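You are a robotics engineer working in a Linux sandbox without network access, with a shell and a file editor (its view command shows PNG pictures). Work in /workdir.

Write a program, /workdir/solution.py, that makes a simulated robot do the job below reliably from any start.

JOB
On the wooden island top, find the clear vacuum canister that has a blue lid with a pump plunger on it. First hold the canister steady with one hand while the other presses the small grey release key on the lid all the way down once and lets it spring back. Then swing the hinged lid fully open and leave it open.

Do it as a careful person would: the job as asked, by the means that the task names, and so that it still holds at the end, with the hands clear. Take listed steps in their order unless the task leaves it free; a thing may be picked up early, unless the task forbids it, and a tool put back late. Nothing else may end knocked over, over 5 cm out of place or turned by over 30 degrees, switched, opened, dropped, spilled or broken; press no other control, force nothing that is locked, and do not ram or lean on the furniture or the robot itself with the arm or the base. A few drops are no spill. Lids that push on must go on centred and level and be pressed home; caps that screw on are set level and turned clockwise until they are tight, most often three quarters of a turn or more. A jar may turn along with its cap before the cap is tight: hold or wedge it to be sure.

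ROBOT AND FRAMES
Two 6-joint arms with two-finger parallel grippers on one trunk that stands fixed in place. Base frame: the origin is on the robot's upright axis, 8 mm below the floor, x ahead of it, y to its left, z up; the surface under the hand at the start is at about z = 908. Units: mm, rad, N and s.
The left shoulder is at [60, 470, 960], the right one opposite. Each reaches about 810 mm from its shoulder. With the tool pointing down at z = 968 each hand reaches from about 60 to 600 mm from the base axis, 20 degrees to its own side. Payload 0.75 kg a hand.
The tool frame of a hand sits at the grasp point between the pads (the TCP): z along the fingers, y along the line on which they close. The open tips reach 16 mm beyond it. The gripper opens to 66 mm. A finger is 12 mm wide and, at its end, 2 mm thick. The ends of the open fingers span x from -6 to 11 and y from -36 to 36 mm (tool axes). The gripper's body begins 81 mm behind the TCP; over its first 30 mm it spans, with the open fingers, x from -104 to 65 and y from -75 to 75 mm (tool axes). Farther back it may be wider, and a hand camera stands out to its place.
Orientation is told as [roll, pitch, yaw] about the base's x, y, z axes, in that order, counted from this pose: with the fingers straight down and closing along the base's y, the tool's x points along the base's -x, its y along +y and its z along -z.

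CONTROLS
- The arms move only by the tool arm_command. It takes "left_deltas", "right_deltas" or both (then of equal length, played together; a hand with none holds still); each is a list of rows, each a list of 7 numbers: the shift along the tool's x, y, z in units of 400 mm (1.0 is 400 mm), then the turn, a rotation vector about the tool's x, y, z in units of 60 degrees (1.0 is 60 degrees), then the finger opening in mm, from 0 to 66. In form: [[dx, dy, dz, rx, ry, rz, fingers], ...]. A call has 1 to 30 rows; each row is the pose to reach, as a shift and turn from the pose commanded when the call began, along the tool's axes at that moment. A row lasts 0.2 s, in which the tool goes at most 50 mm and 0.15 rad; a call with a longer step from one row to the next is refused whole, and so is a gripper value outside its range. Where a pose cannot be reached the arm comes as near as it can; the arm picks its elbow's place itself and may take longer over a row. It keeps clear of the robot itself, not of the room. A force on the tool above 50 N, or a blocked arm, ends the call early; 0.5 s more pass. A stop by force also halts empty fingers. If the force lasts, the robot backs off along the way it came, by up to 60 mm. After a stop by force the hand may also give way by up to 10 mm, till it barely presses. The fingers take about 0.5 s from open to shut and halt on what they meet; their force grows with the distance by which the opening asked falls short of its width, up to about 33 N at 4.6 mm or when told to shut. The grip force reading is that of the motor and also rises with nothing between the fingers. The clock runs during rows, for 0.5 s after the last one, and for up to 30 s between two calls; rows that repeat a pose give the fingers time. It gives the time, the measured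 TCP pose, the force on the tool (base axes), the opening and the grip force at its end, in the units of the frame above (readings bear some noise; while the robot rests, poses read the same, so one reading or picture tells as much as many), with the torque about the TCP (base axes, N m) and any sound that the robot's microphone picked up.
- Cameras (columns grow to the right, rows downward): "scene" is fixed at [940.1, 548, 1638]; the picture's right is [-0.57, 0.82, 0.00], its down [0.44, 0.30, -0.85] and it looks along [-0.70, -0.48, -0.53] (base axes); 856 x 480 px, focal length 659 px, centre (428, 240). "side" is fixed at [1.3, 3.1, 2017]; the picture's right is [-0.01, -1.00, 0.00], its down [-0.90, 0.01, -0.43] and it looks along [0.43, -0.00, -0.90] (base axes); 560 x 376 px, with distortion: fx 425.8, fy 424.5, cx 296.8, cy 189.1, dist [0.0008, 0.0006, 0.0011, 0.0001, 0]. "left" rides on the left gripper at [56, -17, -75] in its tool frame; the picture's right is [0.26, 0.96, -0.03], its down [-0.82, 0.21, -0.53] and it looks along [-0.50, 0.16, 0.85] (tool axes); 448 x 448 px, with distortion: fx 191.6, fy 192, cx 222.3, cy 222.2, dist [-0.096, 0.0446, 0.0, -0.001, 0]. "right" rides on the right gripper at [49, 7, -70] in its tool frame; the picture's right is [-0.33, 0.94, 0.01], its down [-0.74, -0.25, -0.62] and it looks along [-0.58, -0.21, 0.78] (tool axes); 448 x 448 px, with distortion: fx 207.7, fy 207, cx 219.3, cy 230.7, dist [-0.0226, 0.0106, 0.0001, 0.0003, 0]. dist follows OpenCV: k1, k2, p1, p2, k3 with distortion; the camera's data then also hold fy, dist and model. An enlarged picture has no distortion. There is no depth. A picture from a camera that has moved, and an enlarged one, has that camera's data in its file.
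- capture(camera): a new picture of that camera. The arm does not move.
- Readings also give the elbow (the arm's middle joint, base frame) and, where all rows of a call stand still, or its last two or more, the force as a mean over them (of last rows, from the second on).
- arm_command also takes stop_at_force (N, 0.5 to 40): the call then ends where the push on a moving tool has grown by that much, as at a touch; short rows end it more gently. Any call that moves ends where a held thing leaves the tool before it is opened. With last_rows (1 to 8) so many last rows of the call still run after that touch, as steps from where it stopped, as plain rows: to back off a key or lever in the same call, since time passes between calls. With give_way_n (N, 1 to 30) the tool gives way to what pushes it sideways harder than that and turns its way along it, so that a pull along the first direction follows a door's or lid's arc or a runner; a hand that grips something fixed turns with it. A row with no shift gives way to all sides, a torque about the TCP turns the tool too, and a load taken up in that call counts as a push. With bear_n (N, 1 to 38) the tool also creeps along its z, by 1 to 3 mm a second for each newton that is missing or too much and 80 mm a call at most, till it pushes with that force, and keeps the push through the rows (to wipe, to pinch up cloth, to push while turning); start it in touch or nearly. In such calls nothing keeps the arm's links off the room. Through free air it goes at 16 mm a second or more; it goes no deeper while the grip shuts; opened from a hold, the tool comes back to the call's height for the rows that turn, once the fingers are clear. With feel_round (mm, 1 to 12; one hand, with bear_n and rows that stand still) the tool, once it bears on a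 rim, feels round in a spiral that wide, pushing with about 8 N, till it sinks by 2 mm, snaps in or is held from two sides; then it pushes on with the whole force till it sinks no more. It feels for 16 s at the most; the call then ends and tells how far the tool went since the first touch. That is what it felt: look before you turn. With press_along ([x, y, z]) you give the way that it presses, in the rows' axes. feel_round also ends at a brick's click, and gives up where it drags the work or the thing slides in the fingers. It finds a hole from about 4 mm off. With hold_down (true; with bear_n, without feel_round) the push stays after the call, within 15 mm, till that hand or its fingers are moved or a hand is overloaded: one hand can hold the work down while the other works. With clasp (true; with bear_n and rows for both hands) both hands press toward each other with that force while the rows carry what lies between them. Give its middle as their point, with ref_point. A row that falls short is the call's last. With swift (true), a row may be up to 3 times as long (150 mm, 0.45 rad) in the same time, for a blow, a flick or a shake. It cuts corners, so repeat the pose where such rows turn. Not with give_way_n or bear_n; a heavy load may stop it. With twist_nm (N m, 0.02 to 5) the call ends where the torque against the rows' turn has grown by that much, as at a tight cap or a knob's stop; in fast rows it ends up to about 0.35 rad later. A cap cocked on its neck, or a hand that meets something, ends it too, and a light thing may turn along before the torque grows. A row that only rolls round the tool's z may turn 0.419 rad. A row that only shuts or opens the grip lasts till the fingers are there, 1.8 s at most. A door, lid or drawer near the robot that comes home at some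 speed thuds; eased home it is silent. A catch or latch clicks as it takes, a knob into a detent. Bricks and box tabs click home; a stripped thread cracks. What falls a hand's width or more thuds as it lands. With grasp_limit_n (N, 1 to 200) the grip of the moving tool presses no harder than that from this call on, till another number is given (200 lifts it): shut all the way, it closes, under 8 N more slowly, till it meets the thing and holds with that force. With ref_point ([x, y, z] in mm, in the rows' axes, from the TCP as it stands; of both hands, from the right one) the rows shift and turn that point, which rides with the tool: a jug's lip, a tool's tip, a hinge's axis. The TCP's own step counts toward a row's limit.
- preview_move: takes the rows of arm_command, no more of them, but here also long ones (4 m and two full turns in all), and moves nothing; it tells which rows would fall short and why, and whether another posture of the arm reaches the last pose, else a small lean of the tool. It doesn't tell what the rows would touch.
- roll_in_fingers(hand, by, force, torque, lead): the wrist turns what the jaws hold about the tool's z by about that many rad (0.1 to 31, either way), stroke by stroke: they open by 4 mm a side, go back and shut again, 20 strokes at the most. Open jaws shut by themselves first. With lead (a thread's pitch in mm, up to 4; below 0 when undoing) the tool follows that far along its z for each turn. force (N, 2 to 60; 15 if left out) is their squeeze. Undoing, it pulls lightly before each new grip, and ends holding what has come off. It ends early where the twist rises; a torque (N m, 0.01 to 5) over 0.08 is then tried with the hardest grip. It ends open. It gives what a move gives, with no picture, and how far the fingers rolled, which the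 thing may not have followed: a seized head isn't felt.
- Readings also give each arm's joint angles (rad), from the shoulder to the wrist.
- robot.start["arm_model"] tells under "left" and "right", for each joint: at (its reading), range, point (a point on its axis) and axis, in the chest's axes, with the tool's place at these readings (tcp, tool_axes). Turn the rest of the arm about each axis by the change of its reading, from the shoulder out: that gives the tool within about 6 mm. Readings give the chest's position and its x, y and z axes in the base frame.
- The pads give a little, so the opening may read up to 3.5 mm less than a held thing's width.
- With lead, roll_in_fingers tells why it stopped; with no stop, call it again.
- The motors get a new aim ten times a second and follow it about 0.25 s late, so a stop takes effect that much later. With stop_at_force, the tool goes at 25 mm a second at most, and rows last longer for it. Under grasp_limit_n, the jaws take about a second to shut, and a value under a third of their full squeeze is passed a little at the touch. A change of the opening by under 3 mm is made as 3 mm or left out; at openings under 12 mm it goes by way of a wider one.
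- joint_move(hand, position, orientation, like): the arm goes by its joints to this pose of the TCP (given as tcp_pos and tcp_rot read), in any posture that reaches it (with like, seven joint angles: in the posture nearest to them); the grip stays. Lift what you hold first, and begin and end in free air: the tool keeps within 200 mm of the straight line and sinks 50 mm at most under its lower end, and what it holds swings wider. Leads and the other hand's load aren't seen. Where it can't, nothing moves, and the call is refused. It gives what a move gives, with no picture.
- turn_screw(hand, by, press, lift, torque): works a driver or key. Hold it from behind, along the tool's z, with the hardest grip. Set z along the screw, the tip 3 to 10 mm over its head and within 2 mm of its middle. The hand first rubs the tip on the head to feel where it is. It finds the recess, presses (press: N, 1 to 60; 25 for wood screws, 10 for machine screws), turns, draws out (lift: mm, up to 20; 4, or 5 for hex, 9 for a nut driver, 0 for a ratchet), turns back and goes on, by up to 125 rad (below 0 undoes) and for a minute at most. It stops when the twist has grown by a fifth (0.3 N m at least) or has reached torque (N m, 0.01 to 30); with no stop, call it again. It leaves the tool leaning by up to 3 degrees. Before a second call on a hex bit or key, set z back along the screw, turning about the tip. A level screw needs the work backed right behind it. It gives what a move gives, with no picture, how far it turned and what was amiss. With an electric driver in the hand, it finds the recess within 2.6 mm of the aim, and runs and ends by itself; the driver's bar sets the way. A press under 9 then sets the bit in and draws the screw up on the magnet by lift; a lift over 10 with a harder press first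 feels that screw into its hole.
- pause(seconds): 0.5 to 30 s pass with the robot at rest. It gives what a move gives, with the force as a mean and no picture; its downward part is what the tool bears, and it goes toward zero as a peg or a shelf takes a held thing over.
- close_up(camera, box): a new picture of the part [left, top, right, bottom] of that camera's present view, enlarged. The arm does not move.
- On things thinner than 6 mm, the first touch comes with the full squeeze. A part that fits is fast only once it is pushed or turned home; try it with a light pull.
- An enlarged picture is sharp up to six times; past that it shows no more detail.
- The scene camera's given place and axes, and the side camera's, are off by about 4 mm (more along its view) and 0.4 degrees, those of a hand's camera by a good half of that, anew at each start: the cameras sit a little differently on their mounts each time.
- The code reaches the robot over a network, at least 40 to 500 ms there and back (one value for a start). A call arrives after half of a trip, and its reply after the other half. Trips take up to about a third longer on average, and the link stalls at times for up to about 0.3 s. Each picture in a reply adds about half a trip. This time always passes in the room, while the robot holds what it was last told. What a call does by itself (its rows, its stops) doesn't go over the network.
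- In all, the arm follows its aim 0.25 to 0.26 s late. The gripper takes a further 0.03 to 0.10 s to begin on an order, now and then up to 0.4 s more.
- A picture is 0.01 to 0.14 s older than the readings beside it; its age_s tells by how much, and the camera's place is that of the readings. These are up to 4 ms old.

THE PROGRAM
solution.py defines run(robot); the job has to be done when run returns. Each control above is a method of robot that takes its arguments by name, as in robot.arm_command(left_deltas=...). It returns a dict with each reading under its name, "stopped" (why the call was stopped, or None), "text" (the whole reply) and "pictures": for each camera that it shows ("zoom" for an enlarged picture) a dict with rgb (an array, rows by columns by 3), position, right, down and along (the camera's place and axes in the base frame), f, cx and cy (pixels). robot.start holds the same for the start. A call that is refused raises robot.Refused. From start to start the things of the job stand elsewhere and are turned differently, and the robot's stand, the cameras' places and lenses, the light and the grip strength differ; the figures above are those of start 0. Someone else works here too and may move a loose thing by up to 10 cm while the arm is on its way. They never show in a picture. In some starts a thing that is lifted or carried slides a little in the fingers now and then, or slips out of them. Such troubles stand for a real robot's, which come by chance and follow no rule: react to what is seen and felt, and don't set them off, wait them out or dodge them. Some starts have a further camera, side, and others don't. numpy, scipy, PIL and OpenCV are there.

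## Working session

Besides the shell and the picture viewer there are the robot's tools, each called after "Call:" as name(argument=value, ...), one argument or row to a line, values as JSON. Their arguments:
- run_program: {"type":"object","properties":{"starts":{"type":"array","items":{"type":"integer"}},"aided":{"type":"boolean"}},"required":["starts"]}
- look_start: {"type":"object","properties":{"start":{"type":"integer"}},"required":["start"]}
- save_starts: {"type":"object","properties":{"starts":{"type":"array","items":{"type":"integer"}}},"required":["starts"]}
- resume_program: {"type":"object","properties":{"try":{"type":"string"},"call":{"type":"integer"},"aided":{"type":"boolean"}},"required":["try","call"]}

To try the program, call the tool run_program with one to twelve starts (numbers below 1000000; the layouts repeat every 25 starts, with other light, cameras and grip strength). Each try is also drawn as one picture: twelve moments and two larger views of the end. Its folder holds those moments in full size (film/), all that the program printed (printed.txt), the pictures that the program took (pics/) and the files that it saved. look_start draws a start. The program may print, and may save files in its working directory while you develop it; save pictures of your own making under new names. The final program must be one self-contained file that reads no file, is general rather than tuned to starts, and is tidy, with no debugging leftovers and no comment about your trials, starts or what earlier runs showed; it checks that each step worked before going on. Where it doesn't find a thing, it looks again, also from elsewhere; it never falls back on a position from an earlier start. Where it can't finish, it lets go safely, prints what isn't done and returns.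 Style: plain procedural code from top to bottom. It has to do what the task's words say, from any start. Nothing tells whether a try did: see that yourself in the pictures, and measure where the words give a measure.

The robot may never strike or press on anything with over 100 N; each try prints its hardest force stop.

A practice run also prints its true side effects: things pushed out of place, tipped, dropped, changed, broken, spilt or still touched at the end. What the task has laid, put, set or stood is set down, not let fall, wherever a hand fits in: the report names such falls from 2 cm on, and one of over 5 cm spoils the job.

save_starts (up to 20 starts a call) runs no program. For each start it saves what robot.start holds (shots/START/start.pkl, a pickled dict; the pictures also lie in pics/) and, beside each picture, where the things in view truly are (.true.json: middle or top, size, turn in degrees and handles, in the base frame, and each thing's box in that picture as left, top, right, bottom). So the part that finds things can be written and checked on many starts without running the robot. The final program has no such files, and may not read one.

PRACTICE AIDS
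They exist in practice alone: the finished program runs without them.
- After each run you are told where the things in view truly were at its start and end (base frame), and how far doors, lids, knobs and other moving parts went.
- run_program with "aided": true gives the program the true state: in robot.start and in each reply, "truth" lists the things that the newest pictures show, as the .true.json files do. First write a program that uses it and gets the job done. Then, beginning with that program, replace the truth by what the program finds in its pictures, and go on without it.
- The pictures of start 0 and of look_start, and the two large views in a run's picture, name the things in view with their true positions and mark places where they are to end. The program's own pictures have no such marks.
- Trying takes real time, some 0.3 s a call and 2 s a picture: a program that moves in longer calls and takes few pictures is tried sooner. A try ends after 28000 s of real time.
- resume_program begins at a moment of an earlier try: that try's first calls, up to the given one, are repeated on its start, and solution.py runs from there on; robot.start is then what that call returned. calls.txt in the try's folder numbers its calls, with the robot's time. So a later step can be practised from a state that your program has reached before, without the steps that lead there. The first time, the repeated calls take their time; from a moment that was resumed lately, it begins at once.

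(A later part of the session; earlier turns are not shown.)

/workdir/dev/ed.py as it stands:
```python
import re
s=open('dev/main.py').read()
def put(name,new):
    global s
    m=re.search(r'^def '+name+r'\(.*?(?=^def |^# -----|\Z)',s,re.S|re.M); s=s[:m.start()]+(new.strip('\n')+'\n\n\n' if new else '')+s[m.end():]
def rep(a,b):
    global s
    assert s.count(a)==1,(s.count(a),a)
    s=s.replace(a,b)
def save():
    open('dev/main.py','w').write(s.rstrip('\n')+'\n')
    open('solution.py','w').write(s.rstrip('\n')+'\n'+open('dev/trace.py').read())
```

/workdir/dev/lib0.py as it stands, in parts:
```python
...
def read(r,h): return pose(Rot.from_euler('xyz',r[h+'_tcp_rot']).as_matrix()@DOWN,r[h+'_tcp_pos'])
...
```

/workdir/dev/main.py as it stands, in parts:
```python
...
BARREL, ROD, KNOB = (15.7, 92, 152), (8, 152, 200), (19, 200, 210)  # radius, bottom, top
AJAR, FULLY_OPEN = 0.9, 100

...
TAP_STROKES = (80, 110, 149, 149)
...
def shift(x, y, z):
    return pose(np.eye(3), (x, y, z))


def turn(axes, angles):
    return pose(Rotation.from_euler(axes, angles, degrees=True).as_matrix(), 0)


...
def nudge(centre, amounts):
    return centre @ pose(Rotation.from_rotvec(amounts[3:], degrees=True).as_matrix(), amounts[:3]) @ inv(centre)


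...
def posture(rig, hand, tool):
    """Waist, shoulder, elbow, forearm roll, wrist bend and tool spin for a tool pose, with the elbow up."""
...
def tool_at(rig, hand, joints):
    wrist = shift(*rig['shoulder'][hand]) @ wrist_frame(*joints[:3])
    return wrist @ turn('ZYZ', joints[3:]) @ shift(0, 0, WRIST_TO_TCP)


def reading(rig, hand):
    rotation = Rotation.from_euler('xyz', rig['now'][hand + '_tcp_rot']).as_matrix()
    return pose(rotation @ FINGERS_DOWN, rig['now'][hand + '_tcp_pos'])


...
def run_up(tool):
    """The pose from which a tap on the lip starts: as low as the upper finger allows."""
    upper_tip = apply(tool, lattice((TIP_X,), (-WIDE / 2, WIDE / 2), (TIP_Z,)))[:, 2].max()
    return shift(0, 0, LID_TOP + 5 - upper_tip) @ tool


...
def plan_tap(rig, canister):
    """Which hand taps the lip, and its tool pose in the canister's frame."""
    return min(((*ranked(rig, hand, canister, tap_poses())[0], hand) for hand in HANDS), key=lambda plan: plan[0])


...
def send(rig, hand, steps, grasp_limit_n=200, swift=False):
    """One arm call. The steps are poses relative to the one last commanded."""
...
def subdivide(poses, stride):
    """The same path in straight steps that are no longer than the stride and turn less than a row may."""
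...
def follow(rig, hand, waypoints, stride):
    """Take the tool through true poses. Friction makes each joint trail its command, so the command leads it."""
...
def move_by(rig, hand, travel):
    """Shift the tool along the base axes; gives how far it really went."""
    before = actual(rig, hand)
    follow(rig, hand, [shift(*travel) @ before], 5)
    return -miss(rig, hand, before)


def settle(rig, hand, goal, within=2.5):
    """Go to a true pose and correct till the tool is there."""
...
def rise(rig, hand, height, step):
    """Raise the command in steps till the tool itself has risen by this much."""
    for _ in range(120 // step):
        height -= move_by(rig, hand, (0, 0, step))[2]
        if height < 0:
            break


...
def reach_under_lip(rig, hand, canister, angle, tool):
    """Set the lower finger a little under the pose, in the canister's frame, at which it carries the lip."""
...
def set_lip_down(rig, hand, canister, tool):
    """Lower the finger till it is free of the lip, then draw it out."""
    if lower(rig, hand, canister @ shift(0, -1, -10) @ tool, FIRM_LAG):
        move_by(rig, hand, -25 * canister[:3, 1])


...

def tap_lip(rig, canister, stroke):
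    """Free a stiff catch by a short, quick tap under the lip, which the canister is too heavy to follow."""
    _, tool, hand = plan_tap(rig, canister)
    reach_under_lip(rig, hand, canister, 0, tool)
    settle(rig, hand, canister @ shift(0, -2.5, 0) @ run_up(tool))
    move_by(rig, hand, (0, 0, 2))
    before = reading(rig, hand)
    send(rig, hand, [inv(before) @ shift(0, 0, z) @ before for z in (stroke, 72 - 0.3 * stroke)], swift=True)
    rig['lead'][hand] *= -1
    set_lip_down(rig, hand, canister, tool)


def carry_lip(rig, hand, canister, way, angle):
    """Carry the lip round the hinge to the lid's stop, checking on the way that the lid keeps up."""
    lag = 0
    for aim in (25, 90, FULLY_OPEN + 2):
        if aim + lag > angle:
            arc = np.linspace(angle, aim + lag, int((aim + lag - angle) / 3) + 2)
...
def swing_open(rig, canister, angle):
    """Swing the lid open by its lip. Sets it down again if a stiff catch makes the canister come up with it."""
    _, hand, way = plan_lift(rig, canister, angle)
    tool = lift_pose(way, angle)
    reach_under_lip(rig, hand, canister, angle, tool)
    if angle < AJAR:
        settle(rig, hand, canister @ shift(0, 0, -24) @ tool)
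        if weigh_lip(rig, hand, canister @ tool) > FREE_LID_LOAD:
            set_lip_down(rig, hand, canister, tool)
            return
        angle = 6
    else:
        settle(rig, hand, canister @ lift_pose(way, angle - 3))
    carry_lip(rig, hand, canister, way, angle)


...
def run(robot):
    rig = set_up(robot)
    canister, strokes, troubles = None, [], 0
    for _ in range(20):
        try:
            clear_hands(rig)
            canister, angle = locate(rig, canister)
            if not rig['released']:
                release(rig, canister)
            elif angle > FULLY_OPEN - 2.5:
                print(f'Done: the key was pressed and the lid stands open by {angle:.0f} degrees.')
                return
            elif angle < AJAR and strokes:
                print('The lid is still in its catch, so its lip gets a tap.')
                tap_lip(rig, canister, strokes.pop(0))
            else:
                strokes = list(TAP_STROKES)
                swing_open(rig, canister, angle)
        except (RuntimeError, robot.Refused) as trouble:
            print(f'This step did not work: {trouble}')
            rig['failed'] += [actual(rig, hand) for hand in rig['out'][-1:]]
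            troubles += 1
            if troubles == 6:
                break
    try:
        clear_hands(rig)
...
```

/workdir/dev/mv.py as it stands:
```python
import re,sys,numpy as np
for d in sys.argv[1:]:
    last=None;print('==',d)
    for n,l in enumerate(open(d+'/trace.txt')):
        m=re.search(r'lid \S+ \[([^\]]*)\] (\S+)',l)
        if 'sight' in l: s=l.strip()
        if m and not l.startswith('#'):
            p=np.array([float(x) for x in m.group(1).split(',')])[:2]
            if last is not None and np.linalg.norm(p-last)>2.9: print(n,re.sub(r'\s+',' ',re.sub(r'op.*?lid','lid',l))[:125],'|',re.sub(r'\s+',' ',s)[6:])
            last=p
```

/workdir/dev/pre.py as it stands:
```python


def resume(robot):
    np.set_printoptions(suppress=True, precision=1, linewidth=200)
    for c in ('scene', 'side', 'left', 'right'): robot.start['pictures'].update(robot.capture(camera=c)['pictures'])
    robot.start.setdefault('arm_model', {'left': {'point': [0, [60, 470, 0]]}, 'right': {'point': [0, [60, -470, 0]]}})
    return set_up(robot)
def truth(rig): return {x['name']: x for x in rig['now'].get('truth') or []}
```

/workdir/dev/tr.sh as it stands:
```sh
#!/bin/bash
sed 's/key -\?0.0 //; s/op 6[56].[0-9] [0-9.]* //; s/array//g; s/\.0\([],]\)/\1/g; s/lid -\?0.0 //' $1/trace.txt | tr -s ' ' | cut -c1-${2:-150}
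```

View /workdir/runs/032_start43/seq.png

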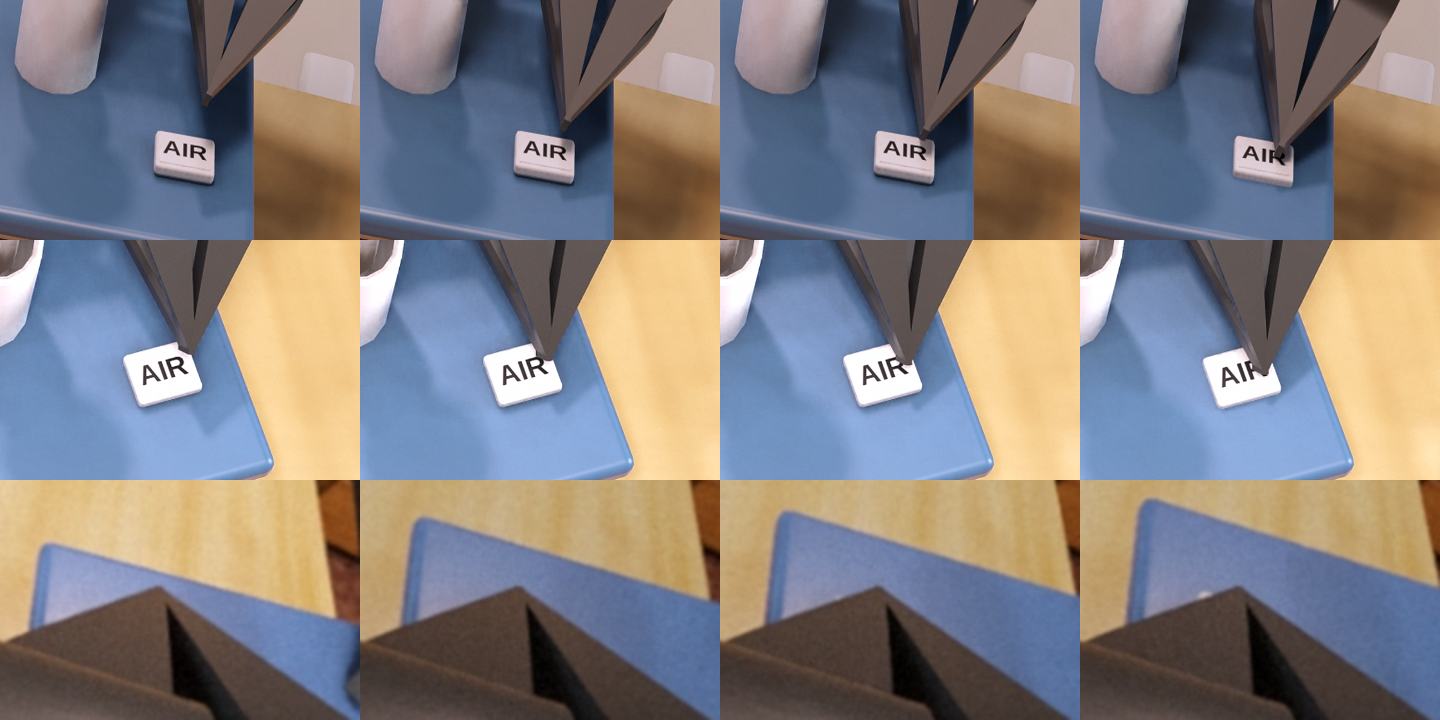

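```bash
cd /workdir && cp dev/main.py solution.py; cat dev/pre.py >> solution.py; cat >> solution.py <<'E'
def run(robot):
    rig = resume(robot)
    hand = 'right'
    home = reading(rig, hand)
    for back in (0, 60, 160):
        base = shift(-0.6 * back, -0.8 * back, 0) @ home
        for mode, stroke in (('up', 10), ('up', 80), ('up', 110), ('up', 130), ('up', 149), ('arc', 110), ('arc', 149)):
            settle(rig, hand, base, 5)
            before = reading(rig, hand); j0 = posture(rig, hand, before)
            arm = norm((before[:3, 3] - rig['shoulder'][hand])[:2])
            P = [shift(0, 0, z) @ before if mode == 'up' else tool_at(rig, hand, j0 + [0, np.degrees(z / arm), 0, 0, 0, 0]) for z in (stroke, 72 - 0.3 * stroke)]
            t = rig['now']['clock']
            send(rig, hand, [inv(before) @ p for p in P], swift=True)
            print(back, mode, stroke, round(rig['now']['clock'] - t, 2), j0.round(), posture(rig, hand, P[0]) - j0, round(reading(rig, hand)[2, 3] - before[2, 3]))
            send(rig, hand, [inv(P[1]) @ p for p in subdivide([P[1], before], 20)[1:]])
    print(rig['now']['text'][:300])
    rows = [[*map(float, (inv(before) @ shift(0, 0, 149) @ before)[:3, 3] / 400), 0, 0, 0, 66]]
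    print(robot.preview_move(right_deltas=rows)['text'][:600])
E
```

```text
(no output)
```

Call:
resume_program(
  try="030_start93",
  call=183,
  aided=false,
)

```text
start 93: the program ran to its end; ended at 378 s after 106 calls; force stops 0; side effects: vacuum box lid was not taken as far as it goes; picture: runs/033_start93/film.png
truly, at the start (base frame, mm): vacuum canister middle [529.0, 207.0, 935.0], turned 13.0 degrees; vacuum release key middle [586.0, 179.0, 990.0], slid to -0.0 (shut 0.0, open 3.0); vacuum canister lid middle [530.0, 201.0, 983.0], turned to -0.0 degrees (shut 0.0, open 100.0); vacuum pump plunger middle [529.0, 207.0, 1082.0], slid to -0.0 (shut 0.0, open 40.0)
truly, at the end (base frame, mm): vacuum canister middle [526.0, 205.0, 935.0], turned 11.0 degrees; vacuum release key middle [583.0, 175.0, 990.0], slid to -0.0 (shut 0.0, open 3.0); vacuum canister lid middle [527.0, 199.0, 983.0], turned to -0.0 degrees (shut 0.0, open 100.0); vacuum pump plunger middle [526.0, 205.0, 1082.0], slid to -0.0 (shut 0.0, open 40.0); island left drawer middle [569.0, 11.0, 752.0], slid to 0.0 (shut 0.0, open 300.0); powder scoop middle [729.0, -198.0, 903.0], turned -78.0 degrees
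truly, parts that move: vacuum release key slides from 0 (shut) to 3 (open) mm: -0 at the start, -0 to 3 on the way, -0 at the end; vacuum canister lid turns from 0 (shut) to 100 (open) degrees: -0 at the start, -0 to -0 on the way, -0 at the end; vacuum pump plunger slides from 0 (shut) to 40 (open) mm: -0 at the start, -0 to -0 on the way, -0 at the end; island left drawer slides from 0 (shut) to 300 (open) mm: 0 at the start, 0 to 0 on the way, 0 at the end
0 up 10 1.1 [46. 35. 47. 61. 25. 16.] [ 0.   0.5 -1.  -2.8  0.8  3.1] 43
0 up 80 1.2 [46. 35. 48. 63. 24. 15.] [  0.    2.1 -11.5 -20.    8.4  22.7] 31
0 up 110 1.2 [46. 36. 48. 63. 24. 15.] [  0.    1.  -19.3 -26.1  13.5  30.1] 61
0 up 130 1.4 [46. 35. 47. 61. 25. 15.] [  0.   -0.9 -26.6 -28.8  18.4  33.9] 48
0 up 149 2.2 [46. 36. 47. 62. 24. 15.] [  0.   -5.5 -39.3 -33.7  25.1  40.5] 43
0 arc 110 1.1 [46. 35. 47. 61. 25. 16.] [ 0.   8.8 -0.  -0.  -0.   0. ] 57
0 arc 149 1.3 [46. 36. 47. 61. 24. 16.] [ 0.  11.9  0.   0.  -0.   0. ] 63
60 up 10 1.1 [ 45.  48.  70.  84.  23. -10.] [ 0.   0.7 -0.8 -3.6  0.2  3.9] 65
60 up 80 1.2 [ 45.  48.  70.  85.  22. -10.] [  0.    4.3  -8.6 -27.2   4.3  29.7] 68
60 up 110 1.2 [ 45.  48.  70.  85.  22. -10.] [  0.    5.1 -13.2 -35.6   7.5  39.2] 73
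60 up 130 1.3 [46. 48. 70. 84. 22. -8.] [  0.    5.2 -16.8 -39.7  10.4  44. ] 63
60 up 149 1.4 [ 45.  48.  70.  84.  22. -10.] [  0.    5.1 -20.6 -43.2  12.9  48.4] 64
60 arc 110 1.2 [45. 48. 70. 84. 22. -9.] [-0.   9.6  0.   0.   0.  -0. ] 64
60 arc 149 1.1 [ 46.  48.  70.  86.  22. -10.] [-0. 13. -0.  0.  0. -0.] 51
160 up 10 1.3 [ 43.  65.  97. 107.  25. -35.] [ 0.   1.  -0.8 -3.6 -0.5  4. ] 61
160 up 80 1.2 [ 44.  65.  97. 108.  25. -36.] [  0.    6.4  -7.8 -30.9  -0.6  33.9] 68
160 up 110 1.2 [ 43.  65.  97. 107.  25. -36.] [  0.    7.9 -11.7 -41.5   1.3  45.7] 68
160 up 130 1.3 [ 44.  65.  97. 108.  25. -36.] [  0.    8.6 -14.7 -47.8   2.8  52.8] 61
160 up 149 1.5 [ 43.  64.  97. 107.  26. -35.] [  0.    9.1 -17.7 -52.4   4.8  58.3] 50
160 arc 110 1.1 [ 44.  64.  97. 108.  25. -35.] [ 0.  11.3  0.   0.  -0.   0. ] 68
160 arc 149 1.2 [ 44.  65.  97. 107.  25. -36.] [-0.  15.4 -0.  -0.   0.   0. ] 48
clock: 377.8
left_tcp_pos: [298.0, 472.1, 1155.1]
left_tcp_rot: [-0.019, 0.01, -0.004]
left_ft_force: [11.1, -1.0, 6.5]
left_wrist_torque: [0.08, -0.29, 0.1]
left_opening: 65.5
left_gripper_force: 0.0
left_joint angles: [-0.026, -0.346, 0.0, 1.602, 0.021, 1.895, -0.023]
left_elbow: [15.0, 469.1, 126
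every row is in reach
```

```bash
cd /workdir && dev/tr.sh runs/030_start68 140 | grep -n "" | awk '/plan_lift/{c++} c==1' | sed -n 1,42p | sed -E 's/\] \[[-0-9. ]*\] F/] F/' | tail -34; grep -h "## weigh" runs/02[0-6]*/trace.txt runs/030*/trace.txt | awk '{print $3, $7, $NF}' | tr -d ',)' | sort -n | tr '\n' ';'
```

```text
69:105.3 l settle<reach_ 2 [-44.6 -78.6 51.9] F [ 12 -24 -4] [529, 208, 935] 13.0 0 
70:106.3 l settle<reach_ 1 [-44.9 -76.8 65. ] F [ 14 -23 -3] [529, 208, 935] 13.0 0 
71:107.2 l settle<swing_ 1 [-46. -73.1 67.5] F [ 12 -24 -4] [529, 208, 935] 13.0 0 
72:108.2 l settle<swing_ 1 [-46.6 -71.3 68. ] F [ 9 -16 -6] [529, 209, 935] 12.0 0 
73:111.0 l carry_<swing_ 10 [-43.2 -59.3 127.6] F [ 13 -25 -6] [525, 207, 956] 17.0 21 
74:## measure_lid [(([519.1, 211.3, 907.1]), 16.9), 21.05] [0.79, 0.93] ('true', 0, [525, 207, 956], 17, 21)
75:117.4 l carry_<swing_ 24 [-48.4 73.3 218.1] F [ 7 -14 1] [522, 215, 935] 14.0 0 
76:## measure_lid [(([520.3, 207.4, 915.3]), 13.6), 0.73] [0.86, 0.94] ('true', -0, [522, 215, 935], 14, 0)
77:120.0 l clear_ 5 [-112.6 66. 268.1] F [ 3 0 -8] [522, 215, 935] 14.0 0 
78:125.1 l swing_<clear_ 21 [-156.1 348.8 225.9] F [ 1 -2 -9] [522, 215, 935] 14.0 0 
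79:## measure_lid [(([520.3, 207.5, 915.3]), 13.7), 0.67] [0.87, 0.94] ('true', -0, [522, 215, 935], 14, 0)
80:## plan_tap [2.88, (([-50. , -69.2, 111.8]), 152.4), 'right'] [0.87, 0.94] ('true', -0, [522, 215, 935], 14, 0)
81:132.0 r swing_<come_n 24 [ -74.4 -122.3 136.3] F [-15 -15 -2] [522, 215, 935] 14.0 0 
82:132.9 r settle<come_n 1 [ -75.7 -118.8 136.7] F [15 13 3] [522, 215, 935] 14.0 0 
83: sight right 18 0.9 E [-4.1 -8.8 19.2] [-1.5 -0.6 -6.8]
84:135.9 r settle<come_n 9 [-47. -98.8 79.2] F [-15 -16 1] [522, 215, 935] 14.0 0 
85:136.9 r settle<come_n 1 [-44.8 -98. 69.5] F [-18 -16 0] [522, 215, 935] 14.0 0 
86: sight right 19 0.92 E [-7.7 -9.2 23.8] [-0.3 -1. -6.6]
87:138.3 r settle<come_n 1 [-44.9 -98.6 70.5] F [-17 -17 1] [522, 215, 935] 14.0 0 
88:139.4 r settle<reach_ 1 [-44.7 -95.5 62.4] F [3 3 6] [522, 215, 935] 14.0 0 
89:140.6 r settle<reach_ 2 [-44.3 -76.7 60.4] F [-19 -19 1] [522, 215, 935] 14.0 0 
90:141.8 r settle<tap_li 2 [-45.3 -71.2 37.7] F [4 3 5] [522, 215, 935] 14.0 0 
91:142.9 r tap_li 2 [-46.2 -70.7 37.3] F [-11 -12 -1] [522, 215, 935] 14.0 0 
92:144.1 r tap_li 2 [-43.6 -69.4 76.2] F [21 20 0] [521, 216, 935] 13.0 0 
93:145.0 r lower<set_li 1 [-46.6 -70.3 77.4] F [24 23 -2] [521, 216, 935] 13.0 0 
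94:146.0 r lower<set_li 1 [-46.9 -69.9 74.1] F [13 14 -4] [521, 216, 935] 13.0 0 
95:147.0 r lower<set_li 1 [-46.7 -69.7 74.1] F [15 14 1] [521, 216, 935] 13.0 0 
96:147.9 r lower<set_li 1 [-46.8 -69.4 72. ] F [14 13 2] [521, 216, 935] 13.0 0 
97:148.9 r lower<set_li 1 [-47.1 -69.5 69.7] F [13 12 2] [521, 216, 935] 13.0 0 
98:150.0 r lower<set_li 1 [-46.3 -69.3 70. ] F [10 9 3] [521, 216, 935] 13.0 0 
99:151.0 r lower<set_li 1 [-47.4 -69.5 65.7] F [11 11 1] [521, 216, 935] 13.0 0 
100:151.9 r lower<set_li 1 [-47.1 -69.2 66.3] F [9 8 2] [521, 216, 935] 13.0 0 
101:152.9 r lower<set_li 1 [-47.8 -69.5 61.4] F [10 10 2] [521, 216, 935] 13.0 0 
102:155.2 r set_li<tap_li 7 [-47.7 -93.4 52.8] F [14 14 -6] [521, 216, 935] 13.0 0 
-0.15 6.6 0;0.3 6.8 0;0.45 6.0 0;0.65 5.8 0;0.75 3.5 0;0.95 4.7 0;1.25 8.7 0;1.45 4.8 0;1.45 8.6 0;3.9 8.6 0;5.2 0.1 3;5.35 0.0 3;5.45 0.1 2;5.65 0.1 5;5.7 0.1 3;5.8 0.0 5;5.95 0.0 3;6.0 0.1 4;6.1 0.0 4;6.2 0.0 4;6.35 0.2 3;6.4 0.1 5;6.4 0.2 3;6.6 0.0 5;6.6 0.1 3;6.65 0.1 5;6.75 0.1 3;7.25 0.1 3;7.3 0.1 5;7.55 0.1 4;7.7 0.1 5;
```

```bash
cd /workdir && python3 - <<'E'
exec(open('dev/ed.py').read())
put('tap_lip','''
def tap_lip(rig, canister, stroke):
    """Free a stiff catch by a short, quick tap under the lip, which the canister is too heavy to follow.

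    Only the shoulder moves, since no other joint's speed limit may draw the tap out into a lift.
    """
    _, tool, hand = plan_tap(rig, canister)
    reach_under_lip(rig, hand, canister, 0, tool)
    settle(rig, hand, canister @ shift(0, -2.5, 0) @ run_up(tool))
    move_by(rig, hand, (0, 0, 2))
    before = reading(rig, hand)
    per_mm = np.degrees((0, 1, 0, 0, 0, 0)) / norm(before[:3, 3] - rig['shoulder'][hand])
    aims = [tool_at(rig, hand, posture(rig, hand, before) + z * per_mm) for z in (stroke, 72 - 0.3 * stroke)]
    send(rig, hand, [inv(before) @ aim for aim in aims], swift=True)
    rig['lead'][hand] *= -1
    set_lip_down(rig, hand, canister, tool)
''')
rep('''    if angle < AJAR:
        settle(rig, hand, canister @ shift(0, 0, -24) @ tool)''','''    if angle < SURELY_FREE:
        settle(rig, hand, canister @ shift(0, 0, -24) @ tool)''')
rep("        angle = 6\n","        angle += 6\n")
rep("AJAR, FULLY_OPEN = 0.9, 100","AJAR, SURELY_FREE, FULLY_OPEN = 0.9, 5, 100")
rep("canister, strokes, troubles = None, [], 0","canister, shut, strokes, troubles = None, 0, [], 0")
rep("elif angle < AJAR and strokes:","elif strokes and angle < shut + AJAR:")
rep("                strokes = list(TAP_STROKES)\n","                shut, strokes = min(angle, 1.5), list(TAP_STROKES)\n")
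save()
E
```

```text
(no output)
```

Call:
run_program(
  starts=[93,26,43,68,12,24],
  aided=true,
)

```text
start 93: the program ran to its end; ended at 447 s after 343 calls; force stops 2, the hardest at 50 N; side effects: none; picture: runs/034_start93/film.png
truly, at the start (base frame, mm): vacuum canister middle [529.0, 207.0, 935.0], turned 13.0 degrees; vacuum release key middle [586.0, 179.0, 990.0], slid to -0.0 (shut 0.0, open 3.0); vacuum canister lid middle [530.0, 201.0, 983.0], turned to -0.0 degrees (shut 0.0, open 100.0); vacuum pump plunger middle [529.0, 207.0, 1082.0], slid to -0.0 (shut 0.0, open 40.0)
truly, at the end (base frame, mm): vacuum canister middle [521.0, 225.0, 935.0], turned 6.0 degrees; vacuum release key middle [561.0, 324.0, 1085.0], slid to -0.0 (shut 0.0, open 3.0); vacuum canister lid middle [513.0, 306.0, 1053.0], turned to 100.0 degrees (shut 0.0, open 100.0); vacuum pump plunger middle [503.0, 402.0, 1029.0], slid to -0.0 (shut 0.0, open 40.0)
truly, parts that move: vacuum release key slides from 0 (shut) to 3 (open) mm: -0 at the start, -0 to 3 on the way, -0 at the end; vacuum canister lid turns from 0 (shut) to 100 (open) degrees: -0 at the start, -0 to 100 on the way, 100 at the end; vacuum pump plunger slides from 0 (shut) to 40 (open) mm: -0 at the start, -0 to -0 on the way, -0 at the end; island left drawer slides from 0 (shut) to 300 (open) mm: 0 at the start, 0 to 0 on the way, 0 at the end
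The lid is still in its catch, so its lip gets a tap.
The lid is still in its catch, so its lip gets a tap.
The lid is still in its catch, so its lip gets a tap.
This step did not work: stopped in row 2 (right hand): the force on the tool passed its limit at 50 N (the readings are from after the stop); the commanded pose is now the measured one
The lid is still in its catch, so its lip gets a tap.
This step did not work: stopped in row 2 (right hand): the force on the tool passed its limit at 50 N (the readings are from after the stop); the commanded pose is now the measured one
The lid is still in its catch, so its lip gets a tap.
Done: the key was pressed and the lid stands open by 99 degrees.

start 26: the program ran to its end; ended at 294 s after 257 calls; force stops 0; side effects: none; picture: runs/034_start26/film.png
truly, at the start (base frame, mm): vacuum canister middle [442.0, -52.0, 943.0], turned -169.0 degrees; vacuum release key middle [385.0, -23.0, 998.0], slid to -0.0 (shut 0.0, open 3.0); vacuum canister lid middle [441.0, -46.0, 991.0], turned to -0.0 degrees (shut 0.0, open 100.0); kitchen scale tare button middle [519.0, -520.0, 922.0], slid to -0.0 (shut 0.0, open 2.0); green shaker lid middle [588.0, -286.0, 1095.0], turned -120.0 degrees; green shaker bottle middle [588.0, -286.0, 986.0], turned -120.0 degrees; kitchen scale middle [611.0, -475.0, 912.0], turned -96.0 degrees; island right drawer middle [434.0, -471.0, 760.0], slid to 0.0 (shut 0.0, open 300.0); orange half middle [526.0, -752.0, 921.0], turned -96.0 degrees; juice glass middle [643.0, -644.0, 946.0], turned -96.0 degrees; vacuum pump plunger middle [442.0, -52.0, 1090.0], slid to -0.0 (shut 0.0, open 40.0)
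truly, at the end (base frame, mm): vacuum canister middle [446.0, -68.0, 943.0], turned -170.0 degrees; vacuum release key middle [414.0, -169.0, 1093.0], slid to -0.0 (shut 0.0, open 3.0); vacuum canister lid middle [461.0, -148.0, 1061.0], turned to 100.0 degrees (shut 0.0, open 100.0); vacuum pump plunger middle [478.0, -243.0, 1037.0], slid to -0.0 (shut 0.0, open 40.0); kitchen scale tare button middle [519.0, -520.0, 922.0], slid to -0.0 (shut 0.0, open 2.0); green shaker lid middle [588.0, -286.0, 1095.0], turned -120.0 degrees; green shaker bottle middle [588.0, -286.0, 986.0], turned -120.0 degrees; kitchen scale middle [611.0, -475.0, 912.0], turned -96.0 degrees; island right drawer middle [434.0, -471.0, 760.0], slid to 0.0 (shut 0.0, open 300.0); orange half middle [526.0, -752.0, 921.0], turned -96.0 degrees; juice glass middle [643.0, -644.0, 946.0], turned -96.0 degrees
truly, parts that move: vacuum release key slides from 0 (shut) to 3 (open) mm: -0 at the start, -0 to 3 on the way, -0 at the end; vacuum canister lid turns from 0 (shut) to 100 (open) degrees: -0 at the start, -0 to 100 on the way, 100 at the end; kitchen scale tare button slides from 0 (shut) to 2 (open) mm: -0 at the start, -0 to -0 on the way, -0 at the end; island right drawer slides from 0 (shut) to 300 (open) mm: 0 at the start, 0 to 0 on the way, 0 at the end; vacuum pump plunger slides from 0 (shut) to 40 (open) mm: -0 at the start, -0 to -0 on the way, -0 at the end; island left drawer slides from 0 (shut) to 300 (open) mm: 0 at the start, 0 to 0 on the way, 0 at the end
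The lid is still in its catch, so its lip gets a tap.
The lid is still in its catch, so its lip gets a tap.
The lid is still in its catch, so its lip gets a tap.
The lid is still in its catch, so its lip gets a tap.
Done: the key was pressed and the lid stands open by 100 degrees.

start 43: the program ran to its end; ended at 300 s after 218 calls; force stops 0; side effects: none; picture: runs/034_start43/film.png
truly, at the start (base frame, mm): vacuum canister middle [529.0, 207.0, 935.0], turned 13.0 degrees; vacuum release key middle [586.0, 179.0, 990.0], slid to -0.0 (shut 0.0, open 3.0); vacuum canister lid middle [530.0, 201.0, 983.0], turned to -0.0 degrees (shut 0.0, open 100.0); vacuum pump plunger middle [529.0, 207.0, 1082.0], slid to -0.0 (shut 0.0, open 40.0)
truly, at the end (base frame, mm): vacuum canister middle [524.0, 215.0, 935.0], turned 8.0 degrees; vacuum release key middle [560.0, 315.0, 1085.0], slid to -0.0 (shut 0.0, open 3.0); vacuum canister lid middle [512.0, 296.0, 1053.0], turned to 100.0 degrees (shut 0.0, open 100.0); vacuum pump plunger middle [498.0, 391.0, 1029.0], slid to -0.0 (shut 0.0, open 40.0)
truly, parts that move: vacuum release key slides from 0 (shut) to 3 (open) mm: -0 at the start, -0 to 3 on the way, -0 at the end; vacuum canister lid turns from 0 (shut) to 100 (open) degrees: -0 at the start, -0 to 100 on the way, 100 at the end; vacuum pump plunger slides from 0 (shut) to 40 (open) mm: -0 at the start, -0 to -0 on the way, -0 at the end; island left drawer slides from 0 (shut) to 300 (open) mm: 0 at the start, 0 to 0 on the way, 0 at the end
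The lid is still in its catch, so its lip gets a tap.
The lid is still in its catch, so its lip gets a tap.
Done: the key was pressed and the lid stands open by 98 degrees.

start 68: the program ran to its end; ended at 276 s after 202 calls; force stops 0; side effects: none; picture: runs/034_start68/film.png
truly, at the start (base frame, mm): vacuum canister middle [529.0, 207.0, 935.0], turned 13.0 degrees; vacuum release key middle [586.0, 179.0, 990.0], slid to -0.0 (shut 0.0, open 3.0); vacuum canister lid middle [530.0, 201.0, 983.0], turned to -0.0 degrees (shut 0.0, open 100.0); vacuum pump plunger middle [529.0, 207.0, 1082.0], slid to -0.0 (shut 0.0, open 40.0)
truly, at the end (base frame, mm): vacuum canister middle [515.0, 188.0, 935.0], turned 10.0 degrees; vacuum release key middle [548.0, 290.0, 1085.0], slid to -0.0 (shut 0.0, open 3.0); vacuum canister lid middle [501.0, 269.0, 1053.0], turned to 100.0 degrees (shut 0.0, open 100.0); vacuum pump plunger middle [485.0, 364.0, 1029.0], slid to -0.0 (shut 0.0, open 40.0)
truly, parts that move: vacuum release key slides from 0 (shut) to 3 (open) mm: -0 at the start, -0 to 3 on the way, -0 at the end; vacuum canister lid turns from 0 (shut) to 100 (open) degrees: -0 at the start, -0 to 100 on the way, 100 at the end; vacuum pump plunger slides from 0 (shut) to 40 (open) mm: -0 at the start, -0 to -0 on the way, -0 at the end; island left drawer slides from 0 (shut) to 300 (open) mm: 0 at the start, 0 to 0 on the way, 0 at the end
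The lid is still in its catch, so its lip gets a tap.
The lid is still in its catch, so its lip gets a tap.
Done: the key was pressed and the lid stands open by 99 degrees.

start 12: the program ran to its end; ended at 219 s after 193 calls; force stops 0; side effects: none; picture: runs/034_start12/film.png
truly, at the start (base frame, mm): vacuum canister middle [475.0, -59.0, 940.0], turned 25.0 degrees; vacuum release key middle [537.0, -74.0, 995.0], slid to -0.0 (shut 0.0, open 3.0); vacuum canister lid middle [477.0, -64.0, 989.0], turned to -0.0 degrees (shut 0.0, open 100.0); green shaker lid middle [576.0, -529.0, 1092.0], turned -97.0 degrees; green shaker bottle middle [576.0, -529.0, 983.0], turned -97.0 degrees; powder scoop middle [590.0, -391.0, 908.0], turned -91.0 degrees; protein tub lid middle [703.0, -559.0, 1016.0], turned -97.0 degrees
truly, at the end (base frame, mm): vacuum canister middle [477.0, -64.0, 940.0], turned 26.0 degrees; vacuum release key middle [481.0, 42.0, 1090.0], slid to -0.0 (shut 0.0, open 3.0); vacuum canister lid middle [441.0, 9.0, 1058.0], turned to 100.0 degrees (shut 0.0, open 100.0); green shaker lid middle [576.0, -529.0, 1092.0], turned -97.0 degrees; green shaker bottle middle [576.0, -529.0, 983.0], turned -97.0 degrees; powder scoop middle [590.0, -391.0, 908.0], turned -91.0 degrees; vacuum pump plunger middle [399.0, 96.0, 1035.0], slid to -0.0 (shut 0.0, open 40.0); protein tub lid middle [703.0, -559.0, 1016.0], turned -97.0 degrees
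truly, parts that move: vacuum release key slides from 0 (shut) to 3 (open) mm: -0 at the start, -0 to 3 on the way, -0 at the end; vacuum canister lid turns from 0 (shut) to 100 (open) degrees: -0 at the start, -0 to 100 on the way, 100 at the end; vacuum pump plunger slides from 0 (shut) to 40 (open) mm: -0 at the start, -0 to -0 on the way, -0 at the end; island left drawer slides from 0 (shut) to 300 (open) mm: 0 at the start, 0 to 0 on the way, 0 at the end
The lid is still in its catch, so its lip gets a tap.
Done: the key was pressed and the lid stands open by 100 degrees.

start 24: the program ran to its end; ended at 212 s after 181 calls; force stops 0; side effects: none; picture: runs/034_start24/film.png
truly, at the start (base frame, mm): vacuum canister middle [485.0, -60.0, 932.0], turned 179.0 degrees; vacuum release key middle [435.0, -19.0, 987.0], slid to -0.0 (shut 0.0, open 3.0); vacuum canister lid middle [485.0, -54.0, 980.0], turned to -0.0 degrees (shut 0.0, open 100.0); green shaker lid middle [718.0, -415.0, 1083.0], turned -86.0 degrees
truly, at the end (base frame, mm): vacuum canister middle [485.0, -60.0, 932.0], turned -180.0 degrees; vacuum release key middle [435.0, -154.0, 1082.0], slid to -0.0 (shut 0.0, open 3.0); vacuum canister lid middle [485.0, -142.0, 1049.0], turned to 100.0 degrees (shut 0.0, open 100.0); vacuum pump plunger middle [485.0, -238.0, 1026.0], slid to -0.0 (shut 0.0, open 40.0); green shaker lid middle [718.0, -415.0, 1083.0], turned -86.0 degrees
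truly, parts that move: vacuum release key slides from 0 (shut) to 3 (open) mm: -0 at the start, -0 to 3 on the way, -0 at the end; vacuum canister lid turns from 0 (shut) to 100 (open) degrees: -0 at the start, -0 to 100 on the way, 100 at the end; vacuum pump plunger slides from 0 (shut) to 40 (open) mm: -0 at the start, -0 to -0 on the way, -0 at the end; island left drawer slides from 0 (shut) to 300 (open) mm: 0 at the start, 0 to 0 on the way, 0 at the end
The lid is still in its catch, so its lip gets a tap.
Done: the key was pressed and the lid stands open by 100 degrees.
```

```bash
cd /workdir && for s in 93 26 43 68 12 24; do echo == $s; dev/tr.sh runs/034_start$s 150 | sed -E 's/\] \[[-0-9. ]*\] F/] F/' | awk '/plan_tap/&&!p{print;p=1} / tap_li /{print} /measure_lid/&&p{ if (q) print substr($0,4); q=0} / tap_li /{q=1}'; done; python3 dev/mv.py runs/034_start93 runs/034_start68 runs/034_start26 | cut -c1-130
```

```text
== 93
## plan_tap [3.06, (([-50. , -69.2, 111.8]), 152.4), 'right'] [0.83, 0.98] ('true', -0, [526, 207, 935], 11, 0)
164.8 r tap_li 1 [-44.6 -71.3 37.3] F [-10 -9 0] [526, 207, 935] 11.0 0 
166.0 r tap_li 2 [-46.4 -72. 76.3] F [ 6 6 -3] [526, 206, 935] 12.0 0 
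measure_lid [(([523. , 209.2, 905.6]), 11.4), 0.36] [0.83, 0.96] ('true', -0, [527, 212, 935], 11, 0)
205.7 r tap_li 2 [-46.3 -71.1 37.8] F [-12 -11 0] [527, 212, 935] 11.0 0 
206.8 r tap_li 2 [-48.3 -70.1 75.6] F [-14 -14 3] [527, 212, 935] 11.0 0 
measure_lid [(([525. , 214. , 905.6]), 11.7), 0.11] [0.84, 0.96] ('true', -0, [530, 217, 935], 12, 0)
247.8 r tap_li 2 [-44.2 -71.1 41.4] F [-13 -12 0] [530, 217, 935] 12.0 0 
249.0 r tap_li 2 [-46.4 -75.3 65.9] F [-12 -13 0] [530, 217, 935] 12.0 0 {'stopped': 'stopped in row 2 (right hand): the force on 
measure_lid [(([525.1, 214.2, 905. ]), 11.7), 0.04] [0.83, 0.97] ('true', -0, [530, 217, 935], 12, 0)
275.4 r tap_li 1 [-45.3 -69.9 37. ] F [ 2 2 -2] [530, 217, 935] 12.0 0 {'stops so far': '1, the hardest at 50 N'}
276.6 r tap_li 2 [-49.7 -71. 75.7] F [-16 -14 0] [529, 215, 935] 11.0 0 {'stopped': 'stopped in row 2 (right hand): the force on t
measure_lid [(([524.8, 213.3, 904.9]), 11.6), 0.05] [0.84, 0.97] ('true', -0, [529, 216, 935], 11, 0)
373.0 l tap_li 2 [-45.4 -73.5 43.6] F [ 2 -3 -2] [525, 216, 935] 9.0 0 {'stops so far': '2, the hardest at 50 N'}
374.3 l tap_li 2 [-46.4 -72. 92.7] F [-1 3 1] lid 7.5 [525, 217, 935] 9.0 0 {'stops so far': '2, the hardest at 50 N'}
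measure_lid [(([521.4, 213.5, 903.7]), 9.9), 2.16] [0.84, 0.98] ('true', 2.6, [526, 215, 935], 10, 0)
== 26
## plan_tap [1.04, (([ -3.5, -67.1, 110.8]), 0.0), 'left'] [0.82, 0.98] ('true', -0, [442, -51, 943], -169, 0)
130.1 l tap_li 2 [ -0.2 -68.6 38.2] F [ 1 -1 -4] [442, -51, 943] -169.0 0 
131.1 l tap_li 2 [ 2.8 -69.2 83.6] F [ 4 -2 -3] [441, -47, 947] -168.0 4 
measure_lid [(([433.2, -54.2, 918.7]), -169.4), -0.35] [0.82, 0.97] ('true', -0, [443, -54, 943], -169, 0)
166.1 l tap_li 2 [ 0.5 -68.3 37.8] F [-7 5 -4] [443, -54, 943] -169.0 0 
167.1 l tap_li 2 [ 2.3 -69.1 79.6] F [-9 7 -2] [443, -52, 945] -169.0 2 
measure_lid [(([436.2, -57.7, 917.9]), -171.1), -0.28] [0.81, 0.97] ('true', -0, [446, -57, 943], -171, 0)
202.8 l tap_li 2 [ 0.6 -67.3 38.6] F [-8 6 -4] [446, -57, 943] -171.0 0 
203.8 l tap_li 2 [ 1.9 -67.4 73.3] F [-12 10 0] [445, -56, 943] -171.0 0 
measure_lid [(([436.4, -61.2, 918.2]), -171.4), -0.26] [0.8, 0.95] ('true', -0, [446, -61, 943], -171, 0)
234.3 l tap_li 2 [ 0.9 -68. 38. ] F [-8 6 -4] [446, -61, 943] -171.0 0 
235.2 l tap_li 2 [ 0.7 -68.2 80. ] F [-6 4 2] lid 3.2 [446, -61, 943] -171.0 0 
measure_lid [(([436.4, -61.4, 918.5]), -171.4), 2.33] [0.88, 0.97] ('true', 2.6, [446, -61, 943], -171, 0)
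== 43
## plan_tap [2.81, (([-50. , -69.2, 111.8]), 152.4), 'right'] [0.8, 0.98] ('true', -0, [526, 208, 935], 11, 0)
170.0 r tap_li 2 [-45.7 -70.8 38.1] F [-9 -8 0] [526, 208, 935] 11.0 0 
171.2 r tap_li 2 [-45.7 -72.5 75.7] F [10 10 -6] [526, 207, 936] 11.0 0 
measure_lid [(([518.4, 207.8, 913.2]), 9.8), -0.63] [0.81, 0.98] ('true', -0, [526, 213, 935], 10, 0)
216.8 r tap_li 1 [-44.6 -71.3 34. ] F [ 1 2 -7] [526, 213, 935] 10.0 0 
218.1 r tap_li 2 [-50.3 -70.6 113. ] F [-6 -7 4] lid 15.3 [525, 213, 935] 9.0 0 
measure_lid [(([518. , 208. , 912.7]), 9.6), 1.95] [0.79, 0.98] ('true', 2.6, [526, 213, 935], 9, 0)
== 68
## plan_tap [2.83, (([-50. , -69.2, 111.8]), 152.4), 'right'] [0.89, 0.93] ('true', -0, [526, 207, 935], 11, 0)
154.7 r tap_li 2 [-44.3 -71.3 37.4] F [-7 -7 -2] [526, 207, 935] 11.0 0 
155.9 r tap_li 2 [-46.3 -70.1 80.5] F [11 9 -2] [526, 208, 936] 11.0 1 
measure_lid [(([525.9, 203.2, 915.5]), 11.2), 1] [0.88, 0.92] ('true', -0, [527, 211, 935], 11, 0)
195.2 r tap_li 1 [-44.4 -71.6 36.6] F [-2 -2 -2] [527, 211, 935] 11.0 0 
196.3 r tap_li 2 [-50.3 -72.9 95.2] F [-8 -7 3] lid 6.8 [526, 208, 935] 11.0 0 
measure_lid [(([515. , 178.2, 912.3]), 11.0), 2.27] [0.88, 0.99] ('true', 2.6, [517, 185, 935], 11, 0)
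== 12
## plan_tap [2.23, (([-50. , -69.2, 111.8]), 152.4), 'right'] [0.84, 0.96] ('true', -0, [477, -64, 940], 26, 0)
155.5 r tap_li 2 [-46.8 -70.1 34.7] F [-3 -3 -4] [477, -64, 940] 26.0 0 
156.6 r tap_li 2 [-48.8 -69.8 83. ] F [-10 -4 -4] lid 3.6 [477, -64, 940] 26.0 0 
measure_lid [(([471.9, -70.1, 919.2]), 26.0), 2.13] [0.88, 0.98] ('true', 2.5, [477, -64, 940], 26, 0)
== 24
## plan_tap [1.11, (([ 20.8, -68.7, 111.6]), 13.6), 'left'] [0.95, 0.97] ('true', -0, [485, -55, 932], 179, 0)
144.2 l tap_li 2 [ 18.9 -68.7 38.4] F [-6 3 -4] [485, -55, 932] 179.0 0 
145.2 l tap_li 2 [ 21.2 -70.7 93.7] F [ 7 -5 2] lid 6.8 [485, -55, 932] 179.0 0 
measure_lid [(([478.8, -54. , 908.9]), 178.5), 2.5] [0.9, 0.97] ('true', 2.6, [486, -56, 932], 179, 0)
== runs/034_start93
96 128.7 l lower<set_li 2 [-44.7 -69.1 85. ] [-43.7 -31.8 139.6] F [-9 17 -8] lid 0.0 [527.0, 207.0, 940.0] 13.0 4  | left 11 0.79
154 207.7 r lower<set_li 1 [-44.9 -67.5 75.8] [-48.3 -41.3 136.4] F [-19 -18 -1] lid 0.0 [529.0, 215.0, 935.0] 11.0 0  | right 19 
315 413.4 l settle<swing_ 1 [-45.9 -70. 57.6] [-46.4 -31.9 111.2] F [ 5 -11 3] lid 2.6 [526.0, 219.0, 935.0] 9.0 0 {'stops so far 
333 435.2 l carry_<swing_ 23 [-46.3 63.7 210.9] [-46.3 102.3 264.5] F [ 8 -15 1] lid 90.5 [523.0, 223.0, 935.0] 6.0 0 {'stops so  
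== runs/034_start68
139 196.3 r tap_li 2 [-50.3 -72.9 95.2] [-54.7 -48.3 156. ] F [-8 -7 3] lid 6.8 [526.0, 208.0, 935.0] 11.0 0  | right 19 0.9 E [-7
157 216.9 r clear_ 6 [ -74.4 -119. 140.6] [-78.3 -93.4 201. ] F [16 18 -3] lid 2.6 [517.0, 185.0, 935.0] 11.0 0  | right 19 0.9 E 
== runs/034_start26
115 131.1 l tap_li 2 [ 2.8 -69.2 83.6] [ 6.3 -45. 144.8] F [ 4 -2 -3] lid 0.0 [441.0, -47.0, 947.0] -168.0 4  | left 15 0.85 E [-9
148 168.0 l lower<set_li 2 [ -1.5 -65.2 80.1] [ 1.9 -40.8 141.2] F [-15 14 -4] lid 0.0 [445.0, -55.0, 945.0] -171.0 2  | left 19 0
179 204.6 l lower<set_li 1 [ -1.2 -63. 75.5] [ 2.1 -38.3 136.4] F [-17 13 -1] lid 0.0 [446.0, -60.0, 943.0] -171.0 0  | left 23 0.
248 285.3 l carry_<swing_ 7 [ 18.6 86.1 205.2] [ 18.9 86.1 271.1] F [-18 25 -3] lid 100.0 [446.0, -67.0, 943.0] -170.0 0  | left 3
```

```bash
cd /workdir && dev/tr.sh runs/034_start68 140 | sed -n 140,158p | sed -E 's/\] \[[-0-9. ]*\] F/] F/; s/lower<set_li//'; grep -E " 13[01]\.[0-9] s" runs/034_start26/calls.txt; cp dev/main.py solution.py; cat dev/pre.py >> solution.py; cat >> solution.py <<'E'
def run(robot):
    rig = resume(robot)
    hand = 'left'
    def can():
        c = truth(rig)['vacuum canister']; return shift(*c['centre'][:2], 0) @ turn('z', c['yaw'])
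    lid = lambda: truth(rig)['vacuum canister lid']['now']
    send(rig, hand, [np.eye(4)])
    start = shift(0, -1.5, -1) @ inv(can()) @ reading(rig, hand)
    def aim(before, mode, z):
        ray = before[:3, 3] - rig['shoulder'][hand]; ray[2] = 0
        if mode == 'up': return shift(0, 0, z) @ before
        r = {'sh': norm(ray), 'r340': 345, 'r1500': 1500}[mode]; u = ray / norm(ray)
        if mode == 'r340': u = before[:3, 2] * [1, 1, 0]; u /= norm(u)
        return nudge(shift(*(before[:3, 3] - r * u)), np.r_[0, 0, 0, np.degrees(z / r) * np.cross(u, (0, 0, 1))]) @ before
    for mode in ('sh', 'up', 'r340', 'r1500') * 2:
        out = []
        for stroke in (90, 110, 130, 149, 149):
            settle(rig, hand, can() @ start); move_by(rig, hand, (0, 0, 2))
            before = reading(rig, hand); t = rig['now']['clock']
            P = [aim(before, mode, z) for z in (stroke, 72 - 0.3 * stroke)]
            try:
                send(rig, hand, [inv(before) @ p for p in P], swift=True); dt = rig['now']['clock'] - t
                send(rig, hand, [inv(P[1]) @ p for p in subdivide([P[1], shift(0, 0, 8) @ before], 8)[1:]])
            except RuntimeError as e: out.append('STOP')
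            rig['lead'][hand] *= -1
            out.append(f'{stroke}:{dt:.1f}s')
            if lid() > 1:
                settle(rig, hand, can() @ shift(0, 0, 3) @ start)
                for k in range(25):
                    move_by(rig, hand, (0, 0, -4))
                    if lid() < 0.2: break
                out.append(f"POP shut at {rig['now'][hand + '_ft_force'][2]} {lid()}")
                rise(rig, hand, 5, 10)
                break
        print(mode, (posture(rig, hand, P[0]) - posture(rig, hand, before)).round(), *out, lid(), can()[:2, 3])
E
```

```text
196.3 r tap_li 2 [-50.3 -72.9 95.2] F [-8 -7 3] lid 6.8 [526, 208, 935] 11.0 0 
197.5 r  2 [-46.1 -69.3 91.8] F [-18 -18 1] lid 5.9 [526, 208, 935] 11.0 0 
198.4 r  1 [-42.9 -66.6 90.6] F [-18 -17 2] lid 5.6 [526, 208, 935] 11.0 0 
199.4 r  1 [-42.1 -67. 90.1] F [5 6 3] lid 5.5 [526, 208, 935] 11.0 0 
200.4 r  1 [-41.6 -67.6 86.5] F [3 2 5] lid 4.0 [526, 208, 935] 11.0 0 
201.3 r  1 [-41.6 -67.7 85.6] F [15 14 2] lid 3.7 [526, 208, 935] 11.0 0 
202.3 r  1 [-41.7 -67.7 85.7] F [14 13 3] op 64.7 0.1 lid 3.6 [526, 208, 935] 11.0 0 
203.4 r  2 [-41.6 -67.6 85.9] F [-2 -3 5] op 64.0 0.0 lid 3.6 [527, 208, 935] 11.0 0 
204.4 r  1 [-41.7 -67.5 85.9] F [5 3 8] op 64.7 0.0 lid 3.6 [527, 209, 935] 11.0 0 
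205.4 r  1 [-41.6 -67.5 85.9] F [7 5 9] op 64.4 0.1 lid 3.6 [527, 209, 935] 11.0 0 
206.4 r  1 [-41.5 -67.4 86.1] F [ 8 6 10] op 64.0 0.0 lid 3.6 [527, 209, 935] 11.0 0 
207.3 r  1 [-41.4 -67.3 86. ] F [ 9 6 10] op 64.0 0.1 lid 3.6 [527, 209, 935] 11.0 0 
208.3 r  1 [-41.2 -67.2 86. ] F [ 8 6 12] op 64.0 0.2 lid 3.5 [527, 209, 935] 11.0 0 
209.2 r  1 [-41.1 -67.2 86.1] F [ 8 6 12] op 63.7 0.0 lid 3.5 [527, 209, 935] 11.0 0 
210.2 r  1 [-41.2 -67.3 86.1] F [12 10 12] op 63.4 0.1 lid 3.5 [527, 209, 935] 11.0 0 
211.2 r  1 [-41.3 -67.4 86.4] F [12 11 13] op 63.0 0.1 lid 3.5 [527, 209, 935] 11.0 0 
213.2 r rise<clear_ 6 [-43.2 -67.9 85.9] F [-16 -16 2] lid 3.6 [526, 208, 935] 11.0 0 
214.9 r rise<clear_ 5 [-43.2 -67.5 94.5] F [-6 -6 -2] lid 7.2 [526, 208, 935] 11.0 0 
216.9 r clear_ 6 [ -74.4 -119. 140.6] F [16 18 -3] lid 2.6 [517, 185, 935] 11.0 0 
117 130.1 s arm_command
118 131.1 s arm_command
```

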